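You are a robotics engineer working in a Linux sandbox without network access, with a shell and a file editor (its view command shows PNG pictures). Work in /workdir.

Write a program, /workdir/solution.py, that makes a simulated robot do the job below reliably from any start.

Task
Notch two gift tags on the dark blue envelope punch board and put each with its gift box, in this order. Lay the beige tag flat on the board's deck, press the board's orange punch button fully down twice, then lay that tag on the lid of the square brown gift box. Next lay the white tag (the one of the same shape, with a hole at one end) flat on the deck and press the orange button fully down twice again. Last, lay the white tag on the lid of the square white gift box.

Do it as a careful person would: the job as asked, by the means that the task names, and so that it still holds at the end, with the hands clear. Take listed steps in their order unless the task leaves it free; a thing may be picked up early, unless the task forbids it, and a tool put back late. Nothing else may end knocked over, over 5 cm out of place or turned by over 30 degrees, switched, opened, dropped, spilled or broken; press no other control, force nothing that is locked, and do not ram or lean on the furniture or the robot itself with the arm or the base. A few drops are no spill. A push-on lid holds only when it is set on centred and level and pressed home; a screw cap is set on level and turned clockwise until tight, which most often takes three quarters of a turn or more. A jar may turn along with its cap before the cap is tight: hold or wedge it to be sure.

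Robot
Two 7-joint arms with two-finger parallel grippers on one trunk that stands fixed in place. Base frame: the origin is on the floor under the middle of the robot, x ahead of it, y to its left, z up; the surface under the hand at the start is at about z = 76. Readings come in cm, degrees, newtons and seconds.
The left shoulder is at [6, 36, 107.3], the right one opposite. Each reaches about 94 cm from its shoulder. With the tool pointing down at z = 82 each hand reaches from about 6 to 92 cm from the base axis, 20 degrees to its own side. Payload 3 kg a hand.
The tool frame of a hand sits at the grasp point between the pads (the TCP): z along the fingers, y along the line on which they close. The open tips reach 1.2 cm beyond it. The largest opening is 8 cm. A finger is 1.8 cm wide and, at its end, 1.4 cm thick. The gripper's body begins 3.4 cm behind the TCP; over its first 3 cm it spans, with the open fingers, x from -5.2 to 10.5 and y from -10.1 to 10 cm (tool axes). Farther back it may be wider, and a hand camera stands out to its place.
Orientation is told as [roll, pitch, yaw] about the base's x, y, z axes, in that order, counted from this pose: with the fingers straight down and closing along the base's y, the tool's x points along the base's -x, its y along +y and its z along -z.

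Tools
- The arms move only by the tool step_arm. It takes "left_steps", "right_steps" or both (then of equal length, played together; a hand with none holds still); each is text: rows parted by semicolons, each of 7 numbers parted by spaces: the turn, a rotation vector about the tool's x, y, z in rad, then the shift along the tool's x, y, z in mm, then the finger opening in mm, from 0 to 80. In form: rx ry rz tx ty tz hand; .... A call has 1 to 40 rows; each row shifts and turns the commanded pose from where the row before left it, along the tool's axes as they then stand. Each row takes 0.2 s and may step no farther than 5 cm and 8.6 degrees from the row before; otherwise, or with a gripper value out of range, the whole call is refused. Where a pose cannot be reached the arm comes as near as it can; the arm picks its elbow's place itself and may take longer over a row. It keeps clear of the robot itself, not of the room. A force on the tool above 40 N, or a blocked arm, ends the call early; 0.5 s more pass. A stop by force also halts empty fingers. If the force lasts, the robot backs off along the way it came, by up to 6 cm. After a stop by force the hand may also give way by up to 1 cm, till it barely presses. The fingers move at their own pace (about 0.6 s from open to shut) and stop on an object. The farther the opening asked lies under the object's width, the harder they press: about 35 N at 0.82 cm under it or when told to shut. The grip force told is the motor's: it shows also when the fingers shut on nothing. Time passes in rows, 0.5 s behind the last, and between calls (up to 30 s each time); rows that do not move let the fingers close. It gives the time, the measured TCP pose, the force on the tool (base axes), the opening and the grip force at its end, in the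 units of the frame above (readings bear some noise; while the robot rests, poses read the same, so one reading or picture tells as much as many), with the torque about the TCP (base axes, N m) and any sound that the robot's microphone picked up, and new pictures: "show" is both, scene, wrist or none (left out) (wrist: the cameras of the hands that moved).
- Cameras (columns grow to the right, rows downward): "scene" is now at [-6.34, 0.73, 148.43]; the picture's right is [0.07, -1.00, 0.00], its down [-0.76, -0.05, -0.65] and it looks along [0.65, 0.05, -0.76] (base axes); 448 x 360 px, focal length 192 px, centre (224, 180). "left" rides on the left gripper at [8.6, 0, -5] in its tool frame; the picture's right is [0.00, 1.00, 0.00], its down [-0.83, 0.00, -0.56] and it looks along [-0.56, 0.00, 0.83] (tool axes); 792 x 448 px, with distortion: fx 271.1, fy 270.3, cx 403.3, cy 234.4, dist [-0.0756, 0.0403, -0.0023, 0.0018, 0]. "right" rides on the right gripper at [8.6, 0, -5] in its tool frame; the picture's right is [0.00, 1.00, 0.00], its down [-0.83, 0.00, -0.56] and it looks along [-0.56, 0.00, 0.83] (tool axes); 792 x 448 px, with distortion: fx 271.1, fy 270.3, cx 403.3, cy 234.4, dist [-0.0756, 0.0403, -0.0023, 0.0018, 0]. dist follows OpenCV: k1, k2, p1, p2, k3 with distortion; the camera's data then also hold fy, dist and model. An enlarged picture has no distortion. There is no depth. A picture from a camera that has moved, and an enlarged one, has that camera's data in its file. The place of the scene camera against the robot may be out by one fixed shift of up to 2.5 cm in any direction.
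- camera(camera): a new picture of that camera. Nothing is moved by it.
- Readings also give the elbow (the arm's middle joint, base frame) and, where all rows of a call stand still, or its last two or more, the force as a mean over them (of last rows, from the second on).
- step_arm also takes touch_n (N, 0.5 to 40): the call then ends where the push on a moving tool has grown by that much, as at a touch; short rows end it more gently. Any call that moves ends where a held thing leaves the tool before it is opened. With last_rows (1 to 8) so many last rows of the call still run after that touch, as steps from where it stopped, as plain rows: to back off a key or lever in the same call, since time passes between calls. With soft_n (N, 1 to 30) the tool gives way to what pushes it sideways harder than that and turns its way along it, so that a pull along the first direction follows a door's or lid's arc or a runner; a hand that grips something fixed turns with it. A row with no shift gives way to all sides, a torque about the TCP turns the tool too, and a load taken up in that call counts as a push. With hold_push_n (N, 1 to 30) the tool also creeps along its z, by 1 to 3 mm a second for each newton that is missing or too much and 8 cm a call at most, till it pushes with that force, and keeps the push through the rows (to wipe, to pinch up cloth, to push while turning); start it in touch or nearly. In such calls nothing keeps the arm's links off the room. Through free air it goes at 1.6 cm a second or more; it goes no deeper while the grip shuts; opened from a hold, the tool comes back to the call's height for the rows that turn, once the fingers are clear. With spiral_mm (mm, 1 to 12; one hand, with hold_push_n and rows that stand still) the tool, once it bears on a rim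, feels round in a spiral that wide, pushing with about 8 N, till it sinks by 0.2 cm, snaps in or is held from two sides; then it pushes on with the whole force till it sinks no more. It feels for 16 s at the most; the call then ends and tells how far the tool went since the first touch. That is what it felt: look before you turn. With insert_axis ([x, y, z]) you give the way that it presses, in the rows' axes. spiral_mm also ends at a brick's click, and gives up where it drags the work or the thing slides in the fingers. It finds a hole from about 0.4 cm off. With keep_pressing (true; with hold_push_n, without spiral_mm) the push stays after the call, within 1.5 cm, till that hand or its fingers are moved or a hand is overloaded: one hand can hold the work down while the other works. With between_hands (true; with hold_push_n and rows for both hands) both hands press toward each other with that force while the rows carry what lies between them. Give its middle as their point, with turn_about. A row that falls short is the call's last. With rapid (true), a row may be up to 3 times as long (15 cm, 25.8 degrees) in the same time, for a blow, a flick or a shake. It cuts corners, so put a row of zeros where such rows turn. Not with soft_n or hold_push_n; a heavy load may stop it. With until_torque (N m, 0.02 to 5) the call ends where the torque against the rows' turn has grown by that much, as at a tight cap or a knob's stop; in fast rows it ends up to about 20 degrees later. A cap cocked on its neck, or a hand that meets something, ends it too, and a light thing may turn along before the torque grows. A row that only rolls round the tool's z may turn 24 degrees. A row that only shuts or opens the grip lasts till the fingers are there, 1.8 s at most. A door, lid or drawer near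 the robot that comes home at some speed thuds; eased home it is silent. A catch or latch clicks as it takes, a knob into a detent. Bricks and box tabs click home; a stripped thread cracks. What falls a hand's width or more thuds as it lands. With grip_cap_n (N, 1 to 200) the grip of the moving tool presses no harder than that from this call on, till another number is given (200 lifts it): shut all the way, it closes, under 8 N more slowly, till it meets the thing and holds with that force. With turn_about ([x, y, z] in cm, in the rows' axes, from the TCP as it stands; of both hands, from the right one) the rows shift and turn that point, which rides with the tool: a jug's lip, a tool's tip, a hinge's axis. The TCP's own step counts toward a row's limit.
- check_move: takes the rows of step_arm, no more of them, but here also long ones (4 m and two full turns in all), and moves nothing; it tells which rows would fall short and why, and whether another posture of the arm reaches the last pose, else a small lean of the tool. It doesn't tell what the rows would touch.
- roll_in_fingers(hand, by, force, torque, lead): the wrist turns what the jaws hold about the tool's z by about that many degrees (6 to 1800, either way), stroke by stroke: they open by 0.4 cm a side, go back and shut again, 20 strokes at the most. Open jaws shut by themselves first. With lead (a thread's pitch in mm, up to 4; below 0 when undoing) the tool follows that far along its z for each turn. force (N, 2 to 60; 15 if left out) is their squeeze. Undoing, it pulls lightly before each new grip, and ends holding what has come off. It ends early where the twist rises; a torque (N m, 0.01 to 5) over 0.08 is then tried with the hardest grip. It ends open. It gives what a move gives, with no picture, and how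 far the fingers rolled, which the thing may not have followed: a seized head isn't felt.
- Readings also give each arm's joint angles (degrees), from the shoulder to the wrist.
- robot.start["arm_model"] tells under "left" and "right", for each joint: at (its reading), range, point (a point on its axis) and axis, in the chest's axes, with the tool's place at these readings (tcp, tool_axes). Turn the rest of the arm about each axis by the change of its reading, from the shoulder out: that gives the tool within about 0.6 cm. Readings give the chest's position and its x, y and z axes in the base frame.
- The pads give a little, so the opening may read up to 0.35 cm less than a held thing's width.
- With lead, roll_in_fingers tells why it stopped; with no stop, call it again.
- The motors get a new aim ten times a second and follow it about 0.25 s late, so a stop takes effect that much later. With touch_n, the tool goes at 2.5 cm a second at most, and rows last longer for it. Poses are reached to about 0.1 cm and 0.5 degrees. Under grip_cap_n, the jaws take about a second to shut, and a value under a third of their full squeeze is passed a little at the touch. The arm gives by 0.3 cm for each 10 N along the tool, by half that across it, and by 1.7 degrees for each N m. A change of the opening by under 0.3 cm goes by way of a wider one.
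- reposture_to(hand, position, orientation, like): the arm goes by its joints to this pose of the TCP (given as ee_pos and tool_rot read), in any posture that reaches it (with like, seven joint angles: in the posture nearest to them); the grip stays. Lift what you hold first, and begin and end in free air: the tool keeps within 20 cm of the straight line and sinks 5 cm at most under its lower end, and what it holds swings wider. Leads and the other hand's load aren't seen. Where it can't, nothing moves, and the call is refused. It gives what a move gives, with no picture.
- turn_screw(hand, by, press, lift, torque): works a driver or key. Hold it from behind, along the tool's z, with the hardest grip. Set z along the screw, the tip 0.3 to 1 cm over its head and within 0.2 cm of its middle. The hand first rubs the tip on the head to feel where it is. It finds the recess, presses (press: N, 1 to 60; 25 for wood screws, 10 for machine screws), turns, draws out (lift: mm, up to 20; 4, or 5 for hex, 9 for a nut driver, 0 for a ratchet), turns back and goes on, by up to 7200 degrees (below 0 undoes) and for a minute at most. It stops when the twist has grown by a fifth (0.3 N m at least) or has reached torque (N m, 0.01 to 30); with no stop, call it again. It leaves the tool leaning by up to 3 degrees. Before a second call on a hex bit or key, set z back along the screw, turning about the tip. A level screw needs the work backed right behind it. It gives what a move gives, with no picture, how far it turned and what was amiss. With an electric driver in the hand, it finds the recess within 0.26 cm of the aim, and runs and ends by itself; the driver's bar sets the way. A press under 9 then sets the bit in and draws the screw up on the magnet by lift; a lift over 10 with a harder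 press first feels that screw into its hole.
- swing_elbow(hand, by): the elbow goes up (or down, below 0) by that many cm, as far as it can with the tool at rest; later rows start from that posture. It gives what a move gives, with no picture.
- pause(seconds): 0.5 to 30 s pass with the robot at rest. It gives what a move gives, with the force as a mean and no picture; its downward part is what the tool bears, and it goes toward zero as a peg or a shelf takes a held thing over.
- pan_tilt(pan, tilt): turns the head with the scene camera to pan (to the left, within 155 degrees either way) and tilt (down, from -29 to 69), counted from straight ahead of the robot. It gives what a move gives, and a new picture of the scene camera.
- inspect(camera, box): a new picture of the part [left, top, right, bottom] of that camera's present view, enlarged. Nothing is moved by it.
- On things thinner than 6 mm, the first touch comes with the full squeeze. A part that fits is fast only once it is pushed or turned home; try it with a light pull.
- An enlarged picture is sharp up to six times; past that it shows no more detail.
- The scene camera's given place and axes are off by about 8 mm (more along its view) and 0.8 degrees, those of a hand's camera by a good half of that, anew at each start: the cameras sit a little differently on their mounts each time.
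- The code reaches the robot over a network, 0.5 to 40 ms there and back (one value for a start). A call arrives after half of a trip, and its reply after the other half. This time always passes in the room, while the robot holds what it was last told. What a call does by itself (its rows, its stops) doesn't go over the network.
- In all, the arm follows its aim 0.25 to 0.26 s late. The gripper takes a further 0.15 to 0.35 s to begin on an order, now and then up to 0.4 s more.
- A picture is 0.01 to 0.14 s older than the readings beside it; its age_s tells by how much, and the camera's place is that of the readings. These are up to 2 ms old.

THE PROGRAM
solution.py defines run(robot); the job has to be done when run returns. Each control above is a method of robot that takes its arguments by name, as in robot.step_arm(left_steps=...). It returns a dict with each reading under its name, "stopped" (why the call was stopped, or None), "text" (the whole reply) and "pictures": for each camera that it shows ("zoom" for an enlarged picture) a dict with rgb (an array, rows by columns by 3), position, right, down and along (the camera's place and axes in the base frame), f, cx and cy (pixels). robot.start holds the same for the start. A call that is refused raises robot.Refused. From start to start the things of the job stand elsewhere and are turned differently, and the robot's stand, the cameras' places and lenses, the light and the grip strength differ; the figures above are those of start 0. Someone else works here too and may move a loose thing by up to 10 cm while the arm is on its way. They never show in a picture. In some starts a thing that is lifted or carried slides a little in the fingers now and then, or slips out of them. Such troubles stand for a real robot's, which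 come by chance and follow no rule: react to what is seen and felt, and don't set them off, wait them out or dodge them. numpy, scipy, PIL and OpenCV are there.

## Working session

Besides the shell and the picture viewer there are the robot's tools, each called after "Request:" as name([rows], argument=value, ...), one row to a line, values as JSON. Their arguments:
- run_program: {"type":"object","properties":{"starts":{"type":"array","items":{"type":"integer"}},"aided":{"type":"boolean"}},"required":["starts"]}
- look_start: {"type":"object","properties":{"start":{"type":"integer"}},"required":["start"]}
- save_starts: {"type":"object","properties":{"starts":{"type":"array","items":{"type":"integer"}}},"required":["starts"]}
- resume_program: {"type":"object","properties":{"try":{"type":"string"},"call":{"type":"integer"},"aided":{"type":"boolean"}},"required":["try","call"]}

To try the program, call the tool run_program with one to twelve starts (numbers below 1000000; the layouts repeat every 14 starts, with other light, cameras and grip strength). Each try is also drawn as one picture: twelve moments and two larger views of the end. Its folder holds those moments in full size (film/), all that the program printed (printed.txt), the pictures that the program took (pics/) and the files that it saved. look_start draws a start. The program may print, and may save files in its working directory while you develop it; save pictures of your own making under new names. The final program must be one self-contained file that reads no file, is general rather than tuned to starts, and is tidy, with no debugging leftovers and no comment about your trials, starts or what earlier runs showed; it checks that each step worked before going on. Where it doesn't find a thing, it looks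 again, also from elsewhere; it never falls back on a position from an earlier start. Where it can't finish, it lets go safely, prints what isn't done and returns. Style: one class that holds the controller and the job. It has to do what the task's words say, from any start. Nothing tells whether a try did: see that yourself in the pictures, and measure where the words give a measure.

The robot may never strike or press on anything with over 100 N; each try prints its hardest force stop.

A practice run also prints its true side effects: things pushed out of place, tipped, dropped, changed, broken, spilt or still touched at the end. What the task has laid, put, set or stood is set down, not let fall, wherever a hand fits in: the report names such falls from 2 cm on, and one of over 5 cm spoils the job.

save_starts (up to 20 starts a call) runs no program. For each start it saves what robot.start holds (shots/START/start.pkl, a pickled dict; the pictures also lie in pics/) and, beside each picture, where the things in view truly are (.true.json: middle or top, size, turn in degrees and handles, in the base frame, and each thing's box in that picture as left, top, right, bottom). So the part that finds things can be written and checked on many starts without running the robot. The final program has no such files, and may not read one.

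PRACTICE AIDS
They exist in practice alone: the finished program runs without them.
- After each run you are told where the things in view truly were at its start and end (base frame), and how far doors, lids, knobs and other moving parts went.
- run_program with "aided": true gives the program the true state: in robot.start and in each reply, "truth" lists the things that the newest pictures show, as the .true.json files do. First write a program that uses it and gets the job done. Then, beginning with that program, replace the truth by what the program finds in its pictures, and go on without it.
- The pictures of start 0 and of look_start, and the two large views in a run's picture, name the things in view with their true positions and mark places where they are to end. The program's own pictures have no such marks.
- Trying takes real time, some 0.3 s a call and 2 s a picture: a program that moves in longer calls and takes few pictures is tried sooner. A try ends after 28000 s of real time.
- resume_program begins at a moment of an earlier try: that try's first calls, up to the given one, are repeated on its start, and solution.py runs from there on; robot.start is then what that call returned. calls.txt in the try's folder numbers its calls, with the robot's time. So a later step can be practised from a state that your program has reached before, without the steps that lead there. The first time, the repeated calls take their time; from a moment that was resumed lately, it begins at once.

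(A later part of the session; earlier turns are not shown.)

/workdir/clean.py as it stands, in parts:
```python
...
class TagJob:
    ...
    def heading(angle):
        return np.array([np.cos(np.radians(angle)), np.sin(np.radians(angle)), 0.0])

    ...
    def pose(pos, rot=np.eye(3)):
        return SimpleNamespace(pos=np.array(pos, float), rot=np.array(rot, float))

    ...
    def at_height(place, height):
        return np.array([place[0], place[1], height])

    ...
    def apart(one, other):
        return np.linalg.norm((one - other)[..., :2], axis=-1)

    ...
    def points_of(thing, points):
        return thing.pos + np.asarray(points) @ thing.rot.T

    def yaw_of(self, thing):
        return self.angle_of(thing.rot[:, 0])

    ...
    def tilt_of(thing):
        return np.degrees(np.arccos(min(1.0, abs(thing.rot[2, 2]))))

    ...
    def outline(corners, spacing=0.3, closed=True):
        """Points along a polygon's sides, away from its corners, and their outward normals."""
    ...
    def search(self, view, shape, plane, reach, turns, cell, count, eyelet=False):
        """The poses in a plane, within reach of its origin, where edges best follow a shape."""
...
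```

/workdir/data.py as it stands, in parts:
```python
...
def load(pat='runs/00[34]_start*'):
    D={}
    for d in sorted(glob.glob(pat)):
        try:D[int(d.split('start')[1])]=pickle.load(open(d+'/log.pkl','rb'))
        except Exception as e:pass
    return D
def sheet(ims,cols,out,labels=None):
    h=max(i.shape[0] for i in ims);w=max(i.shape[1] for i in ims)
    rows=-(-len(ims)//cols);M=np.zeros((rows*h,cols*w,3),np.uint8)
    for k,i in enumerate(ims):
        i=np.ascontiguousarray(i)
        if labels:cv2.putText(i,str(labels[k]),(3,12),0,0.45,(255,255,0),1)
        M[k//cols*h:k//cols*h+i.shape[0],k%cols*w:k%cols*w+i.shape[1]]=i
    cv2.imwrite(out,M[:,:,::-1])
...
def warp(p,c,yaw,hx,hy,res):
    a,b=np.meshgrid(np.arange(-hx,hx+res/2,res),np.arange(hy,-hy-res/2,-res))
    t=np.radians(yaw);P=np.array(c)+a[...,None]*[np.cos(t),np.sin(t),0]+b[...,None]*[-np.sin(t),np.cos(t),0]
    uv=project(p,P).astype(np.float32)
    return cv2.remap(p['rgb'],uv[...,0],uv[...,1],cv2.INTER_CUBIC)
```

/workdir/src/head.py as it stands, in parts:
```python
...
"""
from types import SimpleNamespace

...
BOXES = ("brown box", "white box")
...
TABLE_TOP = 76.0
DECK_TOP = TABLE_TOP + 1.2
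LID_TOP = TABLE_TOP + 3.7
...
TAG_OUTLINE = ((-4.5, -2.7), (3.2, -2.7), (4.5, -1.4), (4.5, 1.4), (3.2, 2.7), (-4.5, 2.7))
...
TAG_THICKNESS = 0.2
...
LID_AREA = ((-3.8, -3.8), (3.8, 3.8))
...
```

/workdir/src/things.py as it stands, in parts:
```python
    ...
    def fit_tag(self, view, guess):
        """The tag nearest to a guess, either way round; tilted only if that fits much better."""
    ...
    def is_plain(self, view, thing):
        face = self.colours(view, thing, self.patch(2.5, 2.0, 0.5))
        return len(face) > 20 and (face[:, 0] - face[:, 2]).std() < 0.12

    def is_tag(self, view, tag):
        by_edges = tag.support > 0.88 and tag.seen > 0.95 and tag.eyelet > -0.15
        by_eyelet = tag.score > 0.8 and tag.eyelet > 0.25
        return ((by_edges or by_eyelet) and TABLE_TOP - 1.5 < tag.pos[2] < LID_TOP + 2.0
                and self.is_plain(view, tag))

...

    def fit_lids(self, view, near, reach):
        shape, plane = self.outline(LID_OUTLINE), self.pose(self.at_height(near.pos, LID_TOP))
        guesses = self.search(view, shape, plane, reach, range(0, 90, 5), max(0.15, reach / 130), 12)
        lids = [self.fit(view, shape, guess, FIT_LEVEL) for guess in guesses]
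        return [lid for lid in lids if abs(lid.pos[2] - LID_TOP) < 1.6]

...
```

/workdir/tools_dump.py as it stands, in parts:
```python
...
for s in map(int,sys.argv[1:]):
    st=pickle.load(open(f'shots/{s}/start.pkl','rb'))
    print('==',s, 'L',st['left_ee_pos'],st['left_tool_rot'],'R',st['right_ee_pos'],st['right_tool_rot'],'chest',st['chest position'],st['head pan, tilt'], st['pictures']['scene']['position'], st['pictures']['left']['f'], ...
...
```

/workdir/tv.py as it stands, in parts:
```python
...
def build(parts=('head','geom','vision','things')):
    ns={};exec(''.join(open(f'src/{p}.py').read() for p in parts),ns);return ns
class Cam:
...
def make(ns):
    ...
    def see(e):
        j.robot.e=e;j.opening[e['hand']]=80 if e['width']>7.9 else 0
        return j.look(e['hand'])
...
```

```bash
cd /workdir && cat src/job.py; cat src/debug.py src/debug_run.py; cat tv.py show.py
```

```text
    # ------------------------------------------------------------ finding things

    def overviews(self):
        """Views of the whole table, each from another place."""
        for place in VIEWPOINTS:
            for hand in ("right", "left"):
                self.travel(hand, self.mirrored(hand, place), 0.0)
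                yield self.look(hand)

    def guesses(self, name):
        if name in self.known:
            yield self.known[name]
        for view in self.overviews():
            yield from self.find(name, view, self.pose(TABLE_MIDDLE), 42.0)[:2]

    def look_at(self, name, thing, hand):
        """A view of a thing from close by; for a tag, with the fingers lined up to take it."""
        bearing = self.bearing(hand, thing.pos)
        if name == BOARD:
            place, yaw = thing.pos - 14 * self.heading(bearing) + 18.5 * UP, bearing
        elif name in BOXES:
            place, yaw = thing.pos + 14 * UP, self.wrap(self.yaw_of(thing), 0, 90)
        else:
            place, yaw = thing.pos + 14 * UP, self.easy_yaw(hand, thing.pos, self.yaw_of(thing))
        place += min(0.0, self.spare_reach(hand, place) - SPARE_REACH) * self.heading(bearing)
        self.travel(hand, place, yaw)
        return self.look(hand)

    def locate(self, name, *next_places):
        """Measure a thing from close by: where it was last, else wherever overviews suggest."""
        for thing in self.guesses(name):
            for _ in range(3):
                view = self.look_at(name, thing, self.hand_for(thing.pos, *next_places))
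                found = self.find(name, view, thing, 14.0)
                if not found:
                    break
                settled, thing = self.apart(found[0].pos, thing.pos) < 3.0, found[0]
                if settled:
                    self.known[name] = thing
                    return
        raise RuntimeError(f"the {name} was not found")

    def take_stock(self):
        """Find all things of the job, and tell the tags apart by their colour."""
        table = self.pose(TABLE_MIDDLE)
        for view in self.overviews():
            tags = sorted(self.find_tags(view, table, 42.0), key=lambda tag: -tag.score)[:2]
            tags.sort(key=lambda tag: self.whiteness(view, tag))
            if len(tags) == 2 and self.whiteness(view, tags[1]) > self.whiteness(view, tags[0]) + 0.1:
                break
        else:
            raise RuntimeError("a beige and a white tag were not found")
        self.known.update(zip(TAGS, tags))
        for name in (*BOXES, BOARD):
            self.known.update(zip([name], self.find(name, view, table, 42.0)))
            self.locate(name)

    # ------------------------------------------------------------------ planning

    def deck_spot(self):
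        """The point of the deck nearest to its middle that both hands reach from above."""
        offsets = self.patch(3.0, 7.0, 0.1).reshape(-1, 3)
        spots = self.points_of(self.known[BOARD], DECK_MIDDLE + offsets)
        spare = np.min([self.spare_reach(hand, spots + FINGERTIP * UP) for hand in SIDE], axis=0)
        cost = np.abs(offsets) @ (3, 1, 0) + 50 * np.maximum(SPARE_REACH - spare, 0)
        return spots[cost.argmin()]

    def spot_on(self, target):
        if target == BOARD:
            return self.deck_spot()
        return self.at_height(self.known[target].pos, LID_TOP)

    def yaw_on(self, target, hand):
        """The yaw that lays a tag along the deck, or square on a lid."""
        if target == BOARD:
            return self.easy_yaw(hand, self.known[BOARD].pos, self.yaw_of(self.known[BOARD]) + 90)
        return self.wrap(self.yaw_of(self.known[target]), 0, 90)

    @staticmethod
    def on_a_lid(tag):
        return tag.pos[2] > LID_TOP - 0.7

    def lies_on(self, name, target):
        tag, thing = self.known[name], self.known[target]
        if target in BOXES:
            return self.on_a_lid(tag) and self.apart(tag.pos, thing.pos) < 1.5
        rim = self.points_of(tag, self.outline(TAG_OUTLINE)[0])
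        return (self.tilt_of(tag) < 4 and abs(tag.pos[2] - TAG_THICKNESS - DECK_TOP) < 0.7
                and self.outside(thing, DECK_AREA, rim).max() < 0.3)

    def clearance(self, name, points, wide_points):
        """The gap between points at a tag's level and all that stands higher than that.

        Against things as tall as the boxes, the wide points are taken instead.
        """
        level, board = self.known[name].pos[2], self.known[BOARD]
        other = self.known[TAGS[1 - TAGS.index(name)]]
        obstacles = [(board, BOARD_AREA, DECK_TOP, points),
                     (board, PUNCH_AREA, BUTTON_TOP, points),
                     (other, TAG_AREA, other.pos[2] + 1.0, points)]
        obstacles += [(self.known[box], LID_AREA, LID_TOP, wide_points) for box in BOXES]
        gaps = [np.where(top > level + 0.35, self.outside(thing, area, part).min(axis=-1), 99.0)
                for thing, area, top, part in obstacles]
        return np.min(gaps, axis=0)

    def finger_clearance(self, name, places):
        """The room that the opened fingers have beside a tag if they come down at these places."""
        flat = self.turned(self.yaw_of(self.known[name]))
        corners = self.patch(1, 1, 0.25).reshape(-1, 3)
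        return self.clearance(name, *(
            places[..., None, :] + corners * (FINGER_HALF_WIDTH, span, 0) @ flat.T
            for span in (FINGER_SPAN_AT_TIP, FINGER_SPAN_AT_LID)))

    def grasp_place(self, name, hand):
        """Where to take a tag, as near to its middle as there is room; None if there is none."""
        tag = self.known[name]
        flat = self.tilt_of(tag) < 4 and self.spare_reach(hand, tag.pos) > 0.3 * SPARE_REACH
        for along in (0.0, -0.8, 0.8, -1.6, 1.6):
            place = self.points_of(tag, (along, 0, 0)) + (FINGERTIP - TAG_THICKNESS) * UP
            if self.on_a_lid(tag) or flat and self.finger_clearance(name, place) > 0.15:
                return place
        return None

    def way_to_open_ground(self, name):
        """The shortest slide that leaves a tag flat and free, pushing nothing on its way."""
        tag, board = self.known[name], self.known[BOARD]
        rim = self.points_of(tag, self.outline(TAG_OUTLINE, 0.8)[0])
        if self.outside(board, BOARD_AREA, rim).max() < 1.0 and self.tilt_of(tag) < 4:
            return (self.deck_spot() - tag.pos) * (1, 1, 0)
        ways = self.patch(16, 16, 1.0).reshape(-1, 3)
        ways = ways[np.linalg.norm(ways, axis=1) > 2.5]
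        passing = [rim + share * ways[:, None] for share in np.linspace(0.1, 1, 10)]
        gaps = np.array([self.clearance(name, points, points) for points in passing])
        pushes = np.maximum(min(self.clearance(name, rim, rim), 0.8) - gaps, 0).max(axis=0)
        room = np.min([gaps[-1], self.finger_clearance(name, tag.pos + ways),
                       self.outside(board, CLUTTER_AREA, passing[-1]).min(axis=-1)], axis=0)
        cost = np.linalg.norm(ways, axis=1) + 30 * pushes + 5 * np.maximum(2.0 - room, 0)
        return ways[cost.argmin()]

    def route(self, start, end, target):
        """The places to carry a tag through, round any box but the one that it is meant for."""
        places, line = [], (end - start) * (1, 1, 0)
        for box in (self.known[name].pos for name in BOXES if name != target):
            share = (box - start) @ line / max(line @ line, 1e-6)
            aside = (start + share * line - box) * (1, 1, 0)
            if 0.1 < share < 0.9 and 3.0 < np.linalg.norm(aside) < 10.5:
                places = [box + 10.5 * aside / np.linalg.norm(aside)]
        return [self.at_height(place, CARRY_HEIGHT) for place in (*places, end)]

    # ------------------------------------------------------------- handling tags

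    def slide_free(self, name):
        """Draw a tag that can't be taken as it lies to open ground, with a fingertip on it."""
        tag, way = self.known[name], self.way_to_open_ground(name)
        point = self.points_of(tag, np.clip(-20 * tag.rot[2], (-2.8, -1.0, 0), (2.8, 1.0, 0)))
        box = min((self.known[box].pos for box in BOXES), key=lambda at: self.apart(at, point))
        hand = self.hand_for(point, point + way)
        yaw = self.easy_yaw(hand, point, self.angle_of(box - point))
        if self.feel_down(hand, self.poise_fingertip(hand, point, yaw), force=2):
            self.shift(hand, way, 0.3, hold_push_n=3)
            self.known[name] = self.pose(self.at_height(tag.pos + way, TABLE_TOP))
        self.rise(hand, TRAVEL_HEIGHT)

    def pick_up(self, name, hand, place):
        """Take a tag by its long edges, after a last look at it; True if the fingers hold it."""
        tag = self.known[name]
        yaw = self.easy_yaw(hand, place, self.yaw_of(tag))
        self.travel(hand, place + 12 * UP, yaw, opening=ROUND_TAG)
        self.move(hand, self.at_height(place, max(CARRY_HEIGHT, place[2] + 3.0)), yaw)
        view = self.look(hand)
        seen = self.fit_tag(view, tag)
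        if not self.is_tag(view, seen) or self.apart(seen.pos, tag.pos) > 0.8:
            return False
        place = place + seen.pos - tag.pos
        self.move(hand, self.at_height(place, self.tool(hand).pos[2]),
                  self.wrap(self.yaw_of(seen), yaw, 180))
        if not self.feel_down(hand, place):
            return False
        self.grip(hand, SHUT)
        if not self.holds_tag(hand):
            self.release(hand)
            return False
        tool = self.tool(hand)
        self.grasp_offset = (seen.pos - tool.pos) @ tool.rot[:, 0]
        return True

    def held_tag(self, hand):
        tool = self.tool(hand)
        return self.pose(self.points_of(tool, (self.grasp_offset, 0, FINGERTIP - TAG_THICKNESS)),
                         tool.rot @ FINGERS_DOWN)

    def release(self, hand):
        self.grip(hand, ROUND_TAG)
        self.rise(hand, TRAVEL_HEIGHT)

    def carry(self, name, hand, spot, yaw, target):
        """Carry the held tag just above the boxes till it is over a spot; False if it slips out."""
        start = self.tool(hand).pos
        self.rise(hand, CARRY_HEIGHT)
        if self.holds_tag(hand):
            end = spot + self.grasp_offset * self.heading(yaw)
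            self.move(hand, self.route(start, end, target), yaw, stride=2.0)
        self.known[name] = self.held_tag(hand)
        if self.holds_tag(hand):
            return True
        back = (start - self.tool(hand).pos) * (1, 1, 0)
        fallen = self.known[name].pos + back * min(1.0, 4.0 / max(np.linalg.norm(back), 1e-6))
        self.known[name].pos = self.at_height(fallen, DECK_TOP)
        return False

    def set_down(self, name, hand, spot, yaw, target):
        """Carry the held tag to a spot, lower it till the fingers touch there, and let it go."""
        if not self.carry(name, hand, spot, yaw, target):
            return False
        place = spot + self.grasp_offset * self.heading(yaw) + FINGERTIP * UP
        touched = self.feel_down(hand, place)
        self.known[name] = self.held_tag(hand)
        if not (touched and self.holds_tag(hand)):
            return False
        self.release(hand)
        return True

    def sight_lid(self, name, hand, box):
        """Bring the held tag over a box and check that its lid is still there."""
        yaw = self.yaw_on(box, hand)
        if not self.carry(name, hand, self.spot_on(box) + 3 * self.heading(yaw), yaw, box):
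            return False
        lid = self.find_lid_under(self.look(hand), self.known[name], self.known[box])
        return lid is not None and self.apart(lid.pos, self.known[box].pos) < 1.0

    def deliver(self, name, hand, target):
        """Set the held tag down on its target; True if it got there.

        A hand that can't reach the target leaves the tag on the deck for the other hand. If the
        target isn't where it was, the tag is put back and the target is looked for anew.
        """
        home = self.at_height(self.held_tag(hand).pos, self.tool(hand).pos[2] - FINGERTIP)
        home_yaw = self.attitude(hand)[0]
        stop = target if self.spare_reach(hand, self.spot_on(target)) > 0 else BOARD
        if (stop == BOARD or self.sight_lid(name, hand, stop)) and self.set_down(
                name, hand, self.spot_on(stop), self.yaw_on(stop, hand), stop):
            return stop == target
        if self.holds_tag(hand):
            self.set_down(name, hand, home, home_yaw, None)
            self.let_go(hand)
            self.locate(stop)
        return False

    def let_go(self, hand):
        """Lower a tag that is still held onto whatever is under it, and open the fingers."""
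        if self.holds_tag(hand):
            self.feel_down(hand, self.at_height(self.tool(hand).pos, TABLE_TOP + FINGERTIP))
            self.release(hand)

    def lay(self, name, target):
        """Set a tag down on the deck or on a lid, trying until it is seen to lie there."""
        delivered, missed_at = False, None
        for _ in range(16):
            self.locate(name, self.spot_on(target))
            if delivered and self.lies_on(name, target):
                return
            tag = self.known[name]
            hand = self.hand_for(tag.pos, self.spot_on(target))
            place = self.grasp_place(name, hand)
            stuck = missed_at is not None and self.apart(missed_at, tag.pos) < 2.5
            delivered, missed_at = False, None
            if place is None or stuck and not self.on_a_lid(tag):
                self.slide_free(name)
            elif self.pick_up(name, hand, place):
                delivered = self.deliver(name, hand, target)
            else:
                missed_at = tag.pos
        raise RuntimeError(f"the {name} could not be laid on the {target}")

    # ------------------------------------------------------------------- the job

    def press_once(self, hand, place):
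        """Press the button to its stop and let it up again; True if it went all its way."""
        if not self.feel_down(hand, place, force=2):
            return False
        top = self.tool(hand).pos
        down = -UP - 0.15 * self.heading(self.bearing(hand, place))
        pushed, bottomed = 0.0, False
        for step in (1.2,) + (0.25,) * 8:
            self.shift(hand, step * down, 0.3, rest=2)
            pushed += step
            bottomed = self.readings[f"{hand}_force"][2] > BUTTON_STOP_FORCE
            if bottomed:
                break
        travel = top[2] - self.tool(hand).pos[2]
        self.shift(hand, 1.2 * UP - pushed * down, 0.6, rest=1)
        return bottomed and travel > 0.75 * BUTTON_TRAVEL

    def press_twice(self):
        presses = 0
        for _ in range(3):
            top = self.at_height(self.known[BOARD].pos, BUTTON_TOP)
            hand = self.hand_for(top)
            place = self.poise_fingertip(hand, top, self.bearing(hand, top))
            while presses < 2 and self.press_once(hand, place):
                presses += 1
            if presses == 2:
                return
            self.locate(BOARD)
        raise RuntimeError("the punch button did not go fully down twice")

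    def notch(self, name, box):
        """Press twice with the tag on the deck, as seen before and after."""
        for _ in range(3):
            self.lay(name, BOARD)
            self.locate(BOARD)
            if self.lies_on(name, BOARD):
                self.press_twice()
                self.locate(name, self.spot_on(box))
                if self.lies_on(name, BOARD):
                    return
        raise RuntimeError(f"the {name} did not stay on the deck")

    def check_still_on(self, name, box):
        self.locate(name, self.spot_on(box))
        if not self.lies_on(name, box):
            self.lay(name, box)

    def do(self):
        steps = []
        for name, box in zip(TAGS, BOXES):
            steps += [(f"notch the {name}", self.notch, name, box),
                      (f"lay the {name} on the {box}", self.lay, name, box)]
        steps.append((f"check the {TAGS[0]} once more", self.check_still_on, TAGS[0], BOXES[0]))
        try:
            self.take_stock()
            while steps:
                _, action, name, box = steps[0]
                action(name, box)
                steps.pop(0)
            print("Both tags are notched and lie on their boxes.")
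        except (RuntimeError, self.robot.Refused) as reason:
            print(f"Stopped: {reason}. Not done: {'; '.join(step[0] for step in steps)}.")
        for hand in SIDE:
            self.let_go(hand)
        for hand in SIDE:
            self.park(hand)


def run(robot):
    TagJob(robot).do()


# ---- test wrapper (never part of the final program)
import pickle, sys, traceback
np.set_printoptions(precision=2, suppress=True, linewidth=200)
DROPS = {}
class Traced(TagJob):
    def __init__(s, robot):
        super().__init__(robot); s.log = []; s.out = open('trace.txt', 'w'); s.depth = 0; s.truth = {}; s.notes = []
        cam = robot.camera
    def say(s, *a):
        print('%6.1f' % s.readings['t'], '  ' * s.depth, *a, file=s.out); s.out.flush()
    def show(s, v):
        if isinstance(v, SimpleNamespace) and hasattr(v, 'pos'):
            return f'<{v.pos} y{s.yaw_of(v):.0f} t{s.tilt_of(v):.0f} ' + ' '.join(f'{k[:3]}{getattr(v, k):.2f}' for k in ('support', 'seen', 'eyelet') if hasattr(v, k)) + '>'
        if isinstance(v, SimpleNamespace): return 'view'
        if isinstance(v, (list, tuple)): return '[' + ', '.join(s.show(x) for x in v[:4]) + ']'
        if isinstance(v, float): return '%.2f' % v
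        return str(v)
    def play(s, hand, rows, **k):
        ok = super().play(hand, rows, **k); r = s.readings
        extra = [l[:90] for l in r['text'].split('\n') if not l.startswith(('left_', 'right_', 't:', 'chest', 'head', 'left joints', 'right joints', 'stopped', 'stops so'))]
        s.say('.', hand[0], len(rows), r[hand + '_ee_pos'], r[hand + '_tool_rot'], 'F', r[hand + '_force'], 'w', r[hand + '_width'], k or '', (r['stopped'] or '').split(':')[-1][:50] if not ok else '', extra or '')
        if not ok and 'as much as was asked' not in r['stopped']: s.notes.append('%.0f %s' % (r['t'], r['stopped'].split('):')[-1][:32]))
        if any('reach' in l or 'meet' in l for l in extra): s.notes.append('%.0f %s' % (r['t'], extra[0][:50]))
        return ok
    def look(s, hand):
        real = s.robot; got = {}
        class Cam:
            def camera(_, camera): got.update(real.camera(camera=camera)); return got
        s.robot = Cam()
        try: view = super().look(hand)
        finally: s.robot = real
        truth = got.get('truth', [])
        s.log.append(dict(name='look', t=s.readings['t'], hand=hand, pic=got['pictures'][hand], truth=truth, pos=view.tool.pos, rot=view.tool.rot, width=s.width(hand), known=pickle.loads(pickle.dumps(s.known)), cal=dict(s.camera_error)))
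        s.say('LOOK', len(s.log) - 1, [(t['centre'], t['yaw'], t['tilt']) for t in truth if t['name'] == 'chipboard tag'])
        return view
def wrap_method(name, note=False):
    def method(s, *a, **k):
        s.say(name, *[s.show(x) for x in a]); s.depth += 1
        if note: s.notes.append('%.0f %s' % (s.readings['t'], name))
        try: r = getattr(super(Traced, s), name)(*a, **k)
        finally: s.depth -= 1
        if r is not None: s.say('=>', name, s.show(r))
        if r is False and name in ('pick_up', 'sight_lid', 'press_once', 'set_down', 'lies_on') or name == 'find' and not r: s.notes.append('%.0f no-%s' % (s.readings['t'], name))
        return r
    setattr(Traced, name, method)
for n in 'find locate lay pick_up deliver set_down sight_lid find_lid_under press_once lies_on grasp_place way_to_open_ground'.split(): wrap_method(n)
wrap_method('slide_free', True)
Tester = Traced
def run(robot):
    job = Tester(robot)
    try: job.do()
    except Exception: traceback.print_exc(file=sys.stdout)
    print('t', job.readings['t'], 'looks', len(job.log), job.notes)
    pickle.dump(job.log, open('log.pkl', 'wb'))
# offline harness: plays logged pictures to the vision code
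import numpy as np,time,sys
from data import *
np.set_printoptions(precision=2,suppress=True,linewidth=200)
def build(parts=('head','geom','vision','things')):
    ns={};exec(''.join(open(f'src/{p}.py').read() for p in parts),ns);return ns
class Cam:
    start={}
    def camera(s,camera):return {'pictures':{camera:s.e['pic']}}
def make(ns):
    j=ns['TagJob'](Cam())
    j.tool=lambda h:j.pose(j.robot.e['pos'],j.robot.e['rot']);j.width=lambda h:j.robot.e['width']
    def see(e):
        j.robot.e=e;j.opening[e['hand']]=80 if e['width']>7.9 else 0
        return j.look(e['hand'])
    j.see=see
    return j
# show.py run idx... : logged pictures with true tag outlines
from tv import *
L=pickle.load(open(f'runs/{sys.argv[1]}/log.pkl','rb'))
ims=[np.clip(L[int(i)]['pic']['rgb'][::-1,::-1]*1.3,0,255).astype(np.uint8) for i in sys.argv[2:]]
sheet(ims,2,'v/a.png',sys.argv[2:])
```

View /workdir/start0/pics/000_scene.png

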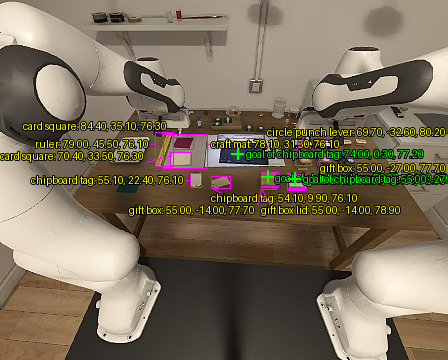

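```bash
cd /workdir && ls runs | head -80; cat data.py; ls shots | head -50; python3 -c "
import json,glob
f=sorted(glob.glob('shots/0/**/*scene*.true.json',recursive=True))[0]
for t in json.load(open(f)) if isinstance(json.load(open(f)),list) else json.load(open(f)).items(): print(t)
"
```

```text
002_start0
003_start1
003_start10
003_start2
004_start11
004_start12
004_start13
004_start3
004_start4
004_start5
004_start6
004_start7
004_start8
004_start9
005_start0
005_start10
006_start10
import pickle,glob,numpy as np,cv2
def load(pat='runs/00[34]_start*'):
    D={}
    for d in sorted(glob.glob(pat)):
        try:D[int(d.split('start')[1])]=pickle.load(open(d+'/log.pkl','rb'))
        except Exception as e:pass
    return D
def sheet(ims,cols,out,labels=None):
    h=max(i.shape[0] for i in ims);w=max(i.shape[1] for i in ims)
    rows=-(-len(ims)//cols);M=np.zeros((rows*h,cols*w,3),np.uint8)
    for k,i in enumerate(ims):
        i=np.ascontiguousarray(i)
        if labels:cv2.putText(i,str(labels[k]),(3,12),0,0.45,(255,255,0),1)
        M[k//cols*h:k//cols*h+i.shape[0],k%cols*w:k%cols*w+i.shape[1]]=i
    cv2.imwrite(out,M[:,:,::-1])
def project(p,pts):
    d=(pts-p['position'])@np.array([p['right'],p['down'],p['along']]).T
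    x,y=d[...,0]/d[...,2],d[...,1]/d[...,2];r=x*x+y*y
    k1,k2,p1,p2,k3=p['dist'];g=1+r*(k1+r*(k2+r*k3))
    return np.stack([p['cx']+p['f']*(x*g+2*p1*x*y+p2*(r+2*x*x)),p['cy']+p['fy']*(y*g+p1*(r+2*y*y)+2*p2*x*y)],-1)
def warp(p,c,yaw,hx,hy,res):
    a,b=np.meshgrid(np.arange(-hx,hx+res/2,res),np.arange(hy,-hy-res/2,-res))
    t=np.radians(yaw);P=np.array(c)+a[...,None]*[np.cos(t),np.sin(t),0]+b[...,None]*[-np.sin(t),np.cos(t),0]
    uv=project(p,P).astype(np.float32)
    return cv2.remap(p['rgb'],uv[...,0],uv[...,1],cv2.INTER_CUBIC)
0
1
10
11
12
13
2
3
4
5
6
7
8
9
('time_s', 0.0)
('things', [{'name': 'chipboard tag', 'centre': [54.1, 9.9, 76.1], 'size': [9.0, 5.4, 0.2], 'yaw': 116.0, 'tilt': 0, 'foot_top_z': [76.0, 76.2], 'box': [211, 176, 230, 188]}, {'name': 'punch board deck', 'top': [74.0, 0.3, 77.2], 'size': [22.0, 12.4], 'yaw': -90.0}, {'name': 'orange punch button', 'centre': [82.5, -1.7, 79.1], 'moves': 'slides', 'axis': [0.0, 0.0, -1.0], 'now': -0.0, 'shut_open': [0.0, 0.8]}, {'name': 'brown gift box lid', 'top': [55.0, -14.0, 79.7], 'size': [6.8, 6.8], 'yaw': -90.0}, {'name': 'chipboard tag', 'centre': [55.1, 22.4, 76.1], 'size': [9.0, 5.4, 0.2], 'yaw': -168.0, 'tilt': 0, 'foot_top_z': [76.0, 76.2], 'box': [190, 173, 201, 187]}, {'name': 'white gift box lid', 'top': [55.0, -27.0, 79.7], 'size': [6.8, 6.8], 'yaw': -90.0}, {'name': 'card square', 'centre': [70.4, 33.5, 76.3], 'corners': [[76.3, 29.0, 76.3], [75.0, 39.4, 76.3], [64.6, 38.1, 76.3], [65.9, 27.7, 76.3]], 'top_z': 76.3, 'box': [170, 152, 191, 165]}, {'name': 'gift box lid', 'centre': [55.0, -27.0, 78.9], 'size': [7.6, 7.6, 1.6], 'yaw': -90.0, 'tilt': 0, 'foot_top_z': [78.1, 79.7], 'box': [287, 174, 306, 188]}, {'name': 'gift box', 'centre': [55.0, -27.0, 77.7], 'size': [7.0, 7.0, 3.5], 'yaw': -90.0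, 'tilt': 0, 'foot_top_z': [76.0, 79.5], 'box': [287, 180, 304, 190]}, {'name': 'craft mat', 'centre': [78.1, 31.5, 76.1], 'size': [22.0, 30.0, 0.2], 'yaw': -86.0, 'tilt': 0, 'foot_top_z': [76.0, 76.2], 'box': [163, 134, 207, 168]}, {'name': 'gift box lid', 'centre': [55.0, -14.0, 78.9], 'size': [7.6, 7.6, 1.6], 'yaw': -90.0, 'tilt': 0, 'foot_top_z': [78.1, 79.7], 'box': [261, 172, 278, 187]}, {'name': 'circle punch lever', 'centre': [69.7, -32.6, 80.2], 'moves': 'turns', 'axis': [0.07, -1.0, 0.0], 'pivot': [74.6, -32.2, 78.6], 'now': -0.0, 'shut_open': [0.0, 7.0], 'box': [295, 152, 311, 165]}, {'name': 'gift box', 'centre': [55.0, -14.0, 77.7], 'size': [7.0, 7.0, 3.5], 'yaw': -90.0, 'tilt': 0, 'foot_top_z': [76.0, 79.5], 'box': [261, 186, 276, 189]}, {'name': 'ruler', 'centre': [79.0, 45.5, 76.1], 'size': [31.2, 3.4, 0.3], 'yaw': 2.0, 'tilt': 0, 'foot_top_z': [76.0, 76.3], 'box': [155, 132, 173, 166]}, {'name': 'card square', 'centre': [84.4, 35.1, 76.3], 'corners': [[89.9, 40.1, 76.3], [79.4, 40.6, 76.3], [78.9, 30.2, 76.3], [89.3, 29.6, 76.3]], 'top_z': 76.3, 'box': [173, 137, 193, 149]}, {'name': 'kitchen scale tare button', 'centre': [66.8, 57.9, 77.9], 'handles': [[66.8, 57.9, 78.1]], 'moves': 'slides', 'axis': [0.0, 0.0, -1.0], 'now': -0.0, 'shut_open': [0.0, 0.2]}])
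```

```bash
cd /workdir && python3 show.py 006_start10 1 20 21 27 && grep -n "LOOK" runs/006_start10/trace.txt | sed -n '18,32p' | cut -c1-200
```

```text
196: 216.1    LOOK 17 [([60.0, -13.9, 79.8], 179.0, 0), ([76.3, -0.4, 77.3], -91.0, 0)]
204: 219.6      LOOK 18 [([60.0, -13.9, 79.8], 179.0, 0), ([76.3, -0.4, 77.3], -91.0, 0)]
212: 224.2      LOOK 19 [([60.0, -13.9, 79.8], 179.0, 0), ([76.3, -0.4, 77.3], -91.0, 0)]
226: 239.8      LOOK 20 [([60.0, -13.9, 79.8], 179.0, 0), ([66.6, -24.5, 78.3], -169.0, 28)]
234: 245.4      LOOK 21 [([60.0, -13.9, 79.8], 179.0, 0), ([66.6, -24.5, 78.3], -169.0, 28)]
239: 248.1      LOOK 22 [([60.0, -13.9, 79.8], 179.0, 0), ([66.6, -24.5, 78.3], -169.0, 28)]
247: 253.1      LOOK 23 [([60.0, -13.9, 79.8], 179.0, 0), ([66.6, -24.5, 78.3], -169.0, 28)]
252: 255.7      LOOK 24 [([60.0, -13.9, 79.8], 179.0, 0), ([66.6, -24.5, 78.3], -169.0, 28)]
260: 260.8      LOOK 25 [([60.0, -13.9, 79.8], 179.0, 0), ([66.6, -24.5, 78.3], -169.0, 28)]
265: 263.4      LOOK 26 [([60.0, -13.9, 79.8], 179.0, 0), ([66.6, -24.5, 78.3], -169.0, 28)]
279: 282.3      LOOK 27 [([60.0, -13.9, 79.8], 179.0, 0), ([66.7, -24.1, 78.3], -166.0, 29)]
283: 287.1      LOOK 28 [([60.0, -13.9, 79.8], 179.0, 0), ([66.7, -24.1, 78.3], -166.0, 29)]
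288: 295.8      LOOK 29 [([60.0, -13.9, 79.8], 179.0, 0), ([66.7, -24.1, 78.3], -166.0, 29)]
293: 304.4      LOOK 30 [([60.0, -13.9, 79.8], 179.0, 0), ([66.7, -24.1, 78.3], -166.0, 29)]
298: 313.5      LOOK 31 [([60.0, -13.9, 79.8], 179.0, 0), ([66.7, -24.1, 78.3], -166.0, 29)]
```

View /workdir/v/a.png

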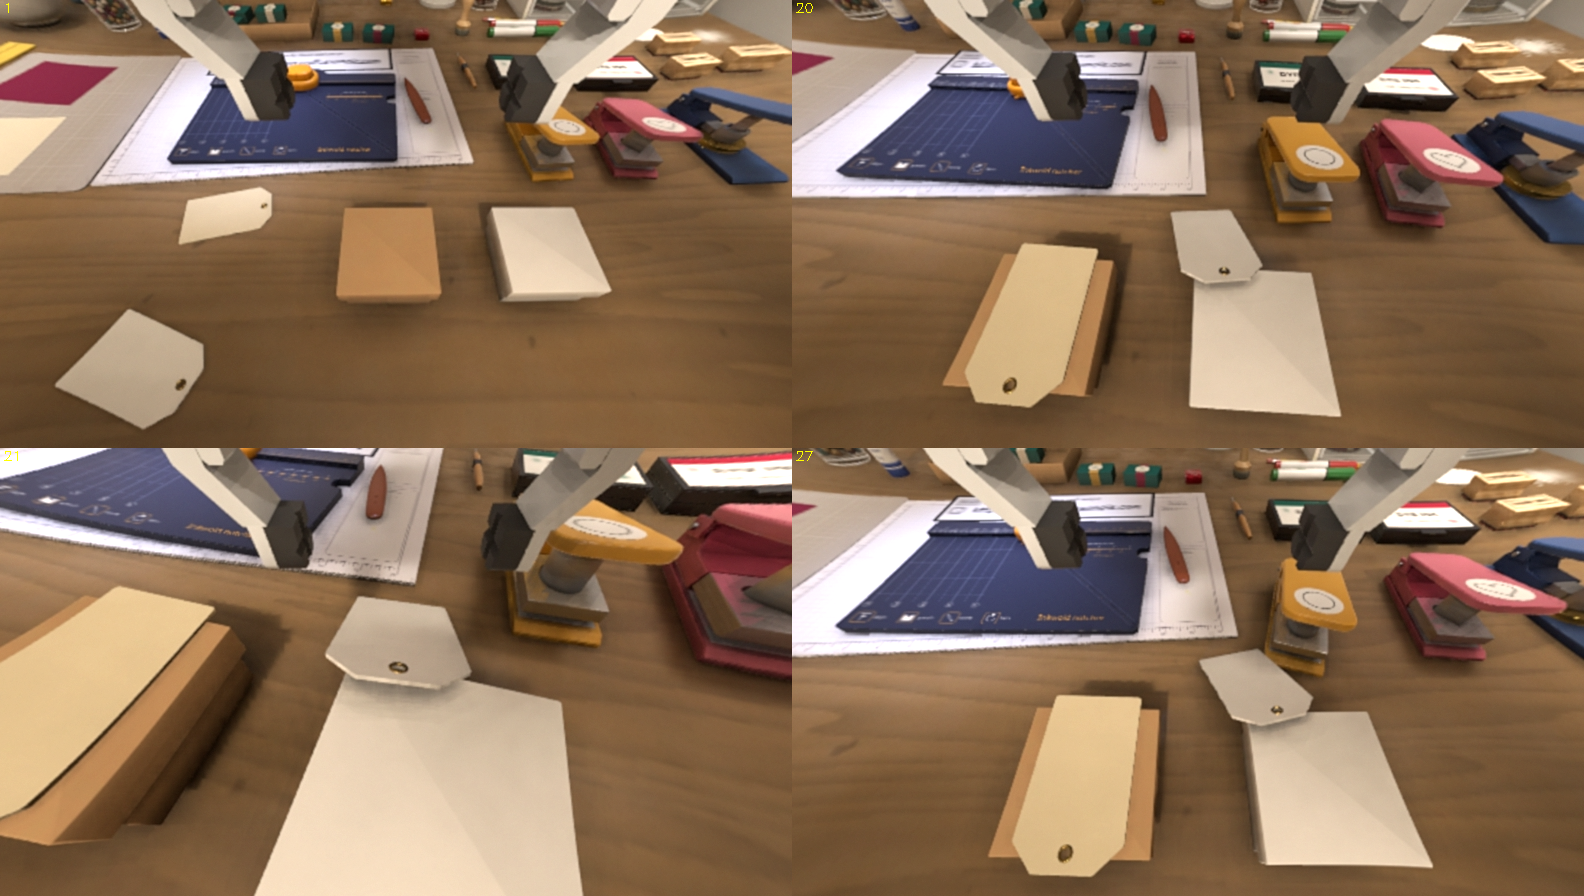

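```bash
cd /workdir && ls shots/0 shots/0/pics; cat > t11.py <<'E'
from data import *
ims=[];lab=[]
for s in (0,1,2,3,4,5,10,13):
    st=pickle.load(open(f'shots/{s}/start.pkl','rb'))
    p=dict(st['pictures']['scene']);p.setdefault('fy',p['f']);p.setdefault('dist',np.zeros(5))
    im=warp(p,[60,0,76],-90,65,40,1/3.)
    im=np.clip(im*1.4,0,255).astype(np.uint8).copy()
    for x in (30,40,50,60):
        r=int((100-x)*3);cv2.line(im,(0,r),(12,r),(255,255,0));cv2.line(im,(190,r),(200,r),(255,255,0));cv2.putText(im,str(x),(14,r+4),0,0.35,(255,255,0))
    ims.append(im);lab.append(s)
sheet(ims,4,'v/a.png',lab)
E
python3 t11.py
```

```text
shots/0:
pics
start.pkl

shots/0/pics:
000_left.json
000_left.png
000_left.true.json
000_right.json
000_right.png
000_right.true.json
000_scene.json
000_scene.png
000_scene.true.json
```

View /workdir/v/a.png

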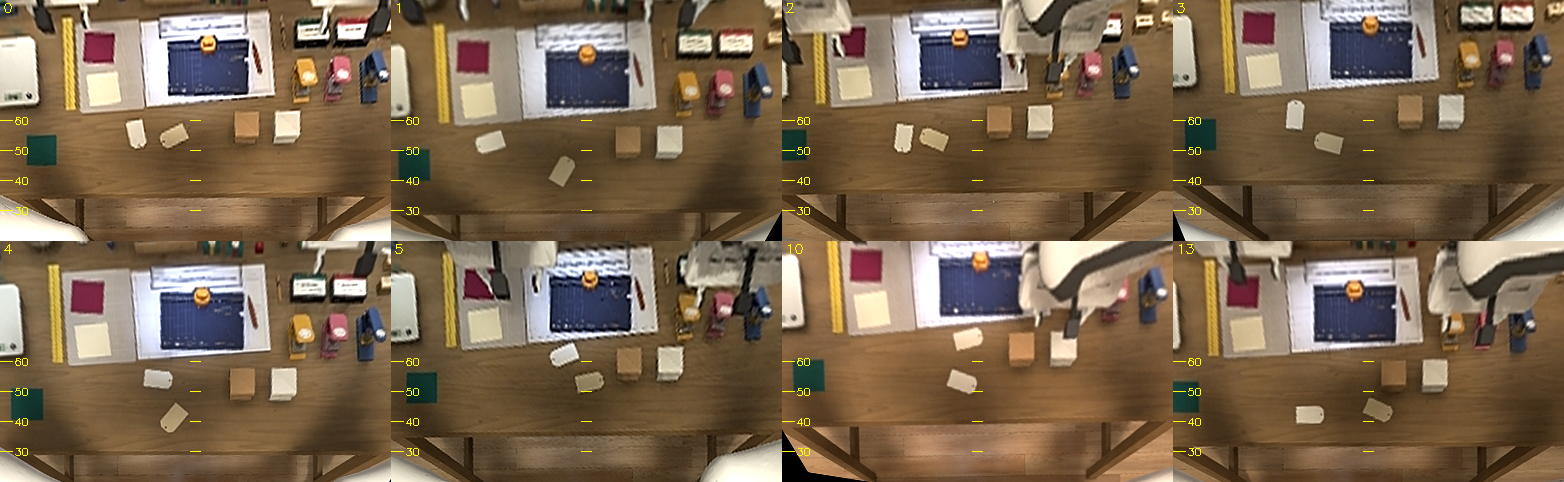

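```bash
cd /workdir && cp -r src src_v1 && python3 - <<'E'
import re
def sub(f,a,b):
    s=open(f).read(); assert s.count(a)==1,(f,a,s.count(a)); open(f,'w').write(s.replace(a,b))
f='src/things.py'
s=open(f).read()
i=s.index('    def is_tag(');k=s.index('    def fit_lids(')
new='''    def rests(self, tag):
        """Whether a tag in this pose would lie or lean on something."""
        lowest = self.points_of(tag, np.c_[TAG_OUTLINE, np.zeros(6)])[:, 2].min()
        highest_ground = LID_TOP if self.tilt_of(tag) < 8 else DECK_TOP
        return TABLE_TOP - 1.5 < lowest < highest_ground + (2.0 if self.tilt_of(tag) < 8 else 0.5)

    def is_tag(self, view, tag):
        by_edges = tag.support > 0.88 and tag.seen > 0.95 and tag.eyelet > -0.15
        by_eyelet = tag.score > 0.8 and tag.eyelet > 0.25
        return (by_edges or by_eyelet) and self.rests(tag) and self.is_plain(view, tag)

    def leaning_planes(self, view):
        """The planes, facing the camera, in which a tag could lean against a box."""
        for box in (self.known[name] for name in BOXES):
            for side, tilt in product(range(0, 360, 90), (27, 38, 52, 68)):
                rot = Rotation.from_euler("yz", (tilt, self.yaw_of(box) + side), True).as_matrix()
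                edge = box.pos + LID_AREA[1][0] * self.heading(self.yaw_of(box) + side)
                slope = (LID_TOP - TABLE_TOP) / np.sin(np.radians(tilt))
                middle = self.at_height(edge, LID_TOP + TAG_THICKNESS) + (slope - 3.6) * rot[:, 0]
                sight = view.origin - middle
                if sight @ rot[:, 2] > 0.25 * np.linalg.norm(sight):
                    yield self.pose(middle, rot)

    def find_tags(self, view, near, reach, leaning=False):
        """The tags within reach of a pose, or leaning on a box, the likeliest first."""
        shape, cell, turns = self.outline(TAG_OUTLINE), max(0.15, reach / 130), range(0, 360, 8)
        guesses = [near]
        for top in (TABLE_TOP, DECK_TOP, LID_TOP):
            plane = self.pose(self.at_height(near.pos, top + TAG_THICKNESS))
            guesses += self.search(view, shape, plane, reach, turns, cell, 3, True)
        for plane in self.leaning_planes(view) if leaning else ():
            guesses += self.search(view, shape, plane, 6.0, turns, 0.2, 1, True)
        fits = [self.fit_tag(view, guess) for guess in guesses]
        tags = []
        for tag in sorted(fits, key=lambda tag: -tag.score):
            if self.is_tag(view, tag) and all(self.apart(tag.pos, t.pos) > 3.0 for t in tags):
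                tags.append(tag)
        return sorted(tags, key=lambda tag: 0.02 * self.apart(tag.pos, near.pos) - tag.score)

'''
open(f,'w').write(s[:i]+new+s[k:])
sub('src/head.py','from types import SimpleNamespace','from itertools import product\nfrom types import SimpleNamespace')
E
cat > t12.py <<'E'
from tv import *
ns=build();j=make(ns)
L=pickle.load(open(f'runs/{sys.argv[1]}/log.pkl','rb'))
for i in map(int,sys.argv[2:]):
    e=L[i];j.camera_error=dict(e['cal']);j.known=e['known'];v=j.see(e)
    print(i,[(t['centre'],t['yaw'],t['tilt']) for t in e['truth'] if t['name']=='chipboard tag'])
    t0=time.time()
    for t in j.find_tags(v,j.known['white tag'],14,True): print('   ',t.pos,'yaw %.0f tilt %.0f sup %.2f seen %.2f eye %.2f'%(j.yaw_of(t),j.tilt_of(t),t.support,t.seen,t.eyelet))
    print('    %.1fs'%(time.time()-t0))
E
python3 t12.py 006_start10 20 21 27 28 29 30
```

```text
20 [([60.0, -13.9, 79.8], 179.0, 0), ([66.6, -24.5, 78.3], -169.0, 28)]
    [ 66.49 -24.4   78.55] yaw -169 tilt 27 sup 0.92 seen 1.00 eye 0.53
    [ 60.21 -13.88  79.85] yaw 179 tilt 0 sup 0.93 seen 1.00 eye 0.81
    10.0s
21 [([60.0, -13.9, 79.8], 179.0, 0), ([66.6, -24.5, 78.3], -169.0, 28)]
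    8.4s
27 [([60.0, -13.9, 79.8], 179.0, 0), ([66.7, -24.1, 78.3], -166.0, 29)]
    [ 66.56 -24.01  78.5 ] yaw -166 tilt 29 sup 0.93 seen 1.00 eye 0.45
    [ 60.14 -13.89  79.83] yaw 179 tilt 0 sup 0.93 seen 1.00 eye 0.80
    10.1s
28 [([60.0, -13.9, 79.8], 179.0, 0), ([66.7, -24.1, 78.3], -166.0, 29)]
    [ 59.73 -14.17  79.99] yaw 179 tilt 0 sup 0.92 seen 1.00 eye 0.13
    9.8s
29 [([60.0, -13.9, 79.8], 179.0, 0), ([66.7, -24.1, 78.3], -166.0, 29)]
    [ 59.91 -14.    79.47] yaw 179 tilt 0 sup 0.89 seen 1.00 eye 0.10
    7.2s
30 [([60.0, -13.9, 79.8], 179.0, 0), ([66.7, -24.1, 78.3], -166.0, 29)]
    [ 59.98 -13.83  79.93] yaw 179 tilt 0 sup 0.94 seen 1.00 eye 0.24
    [ 65.99 -23.49  79.08] yaw -167 tilt 28 sup 0.91 seen 1.00 eye -0.03
    8.4s
```

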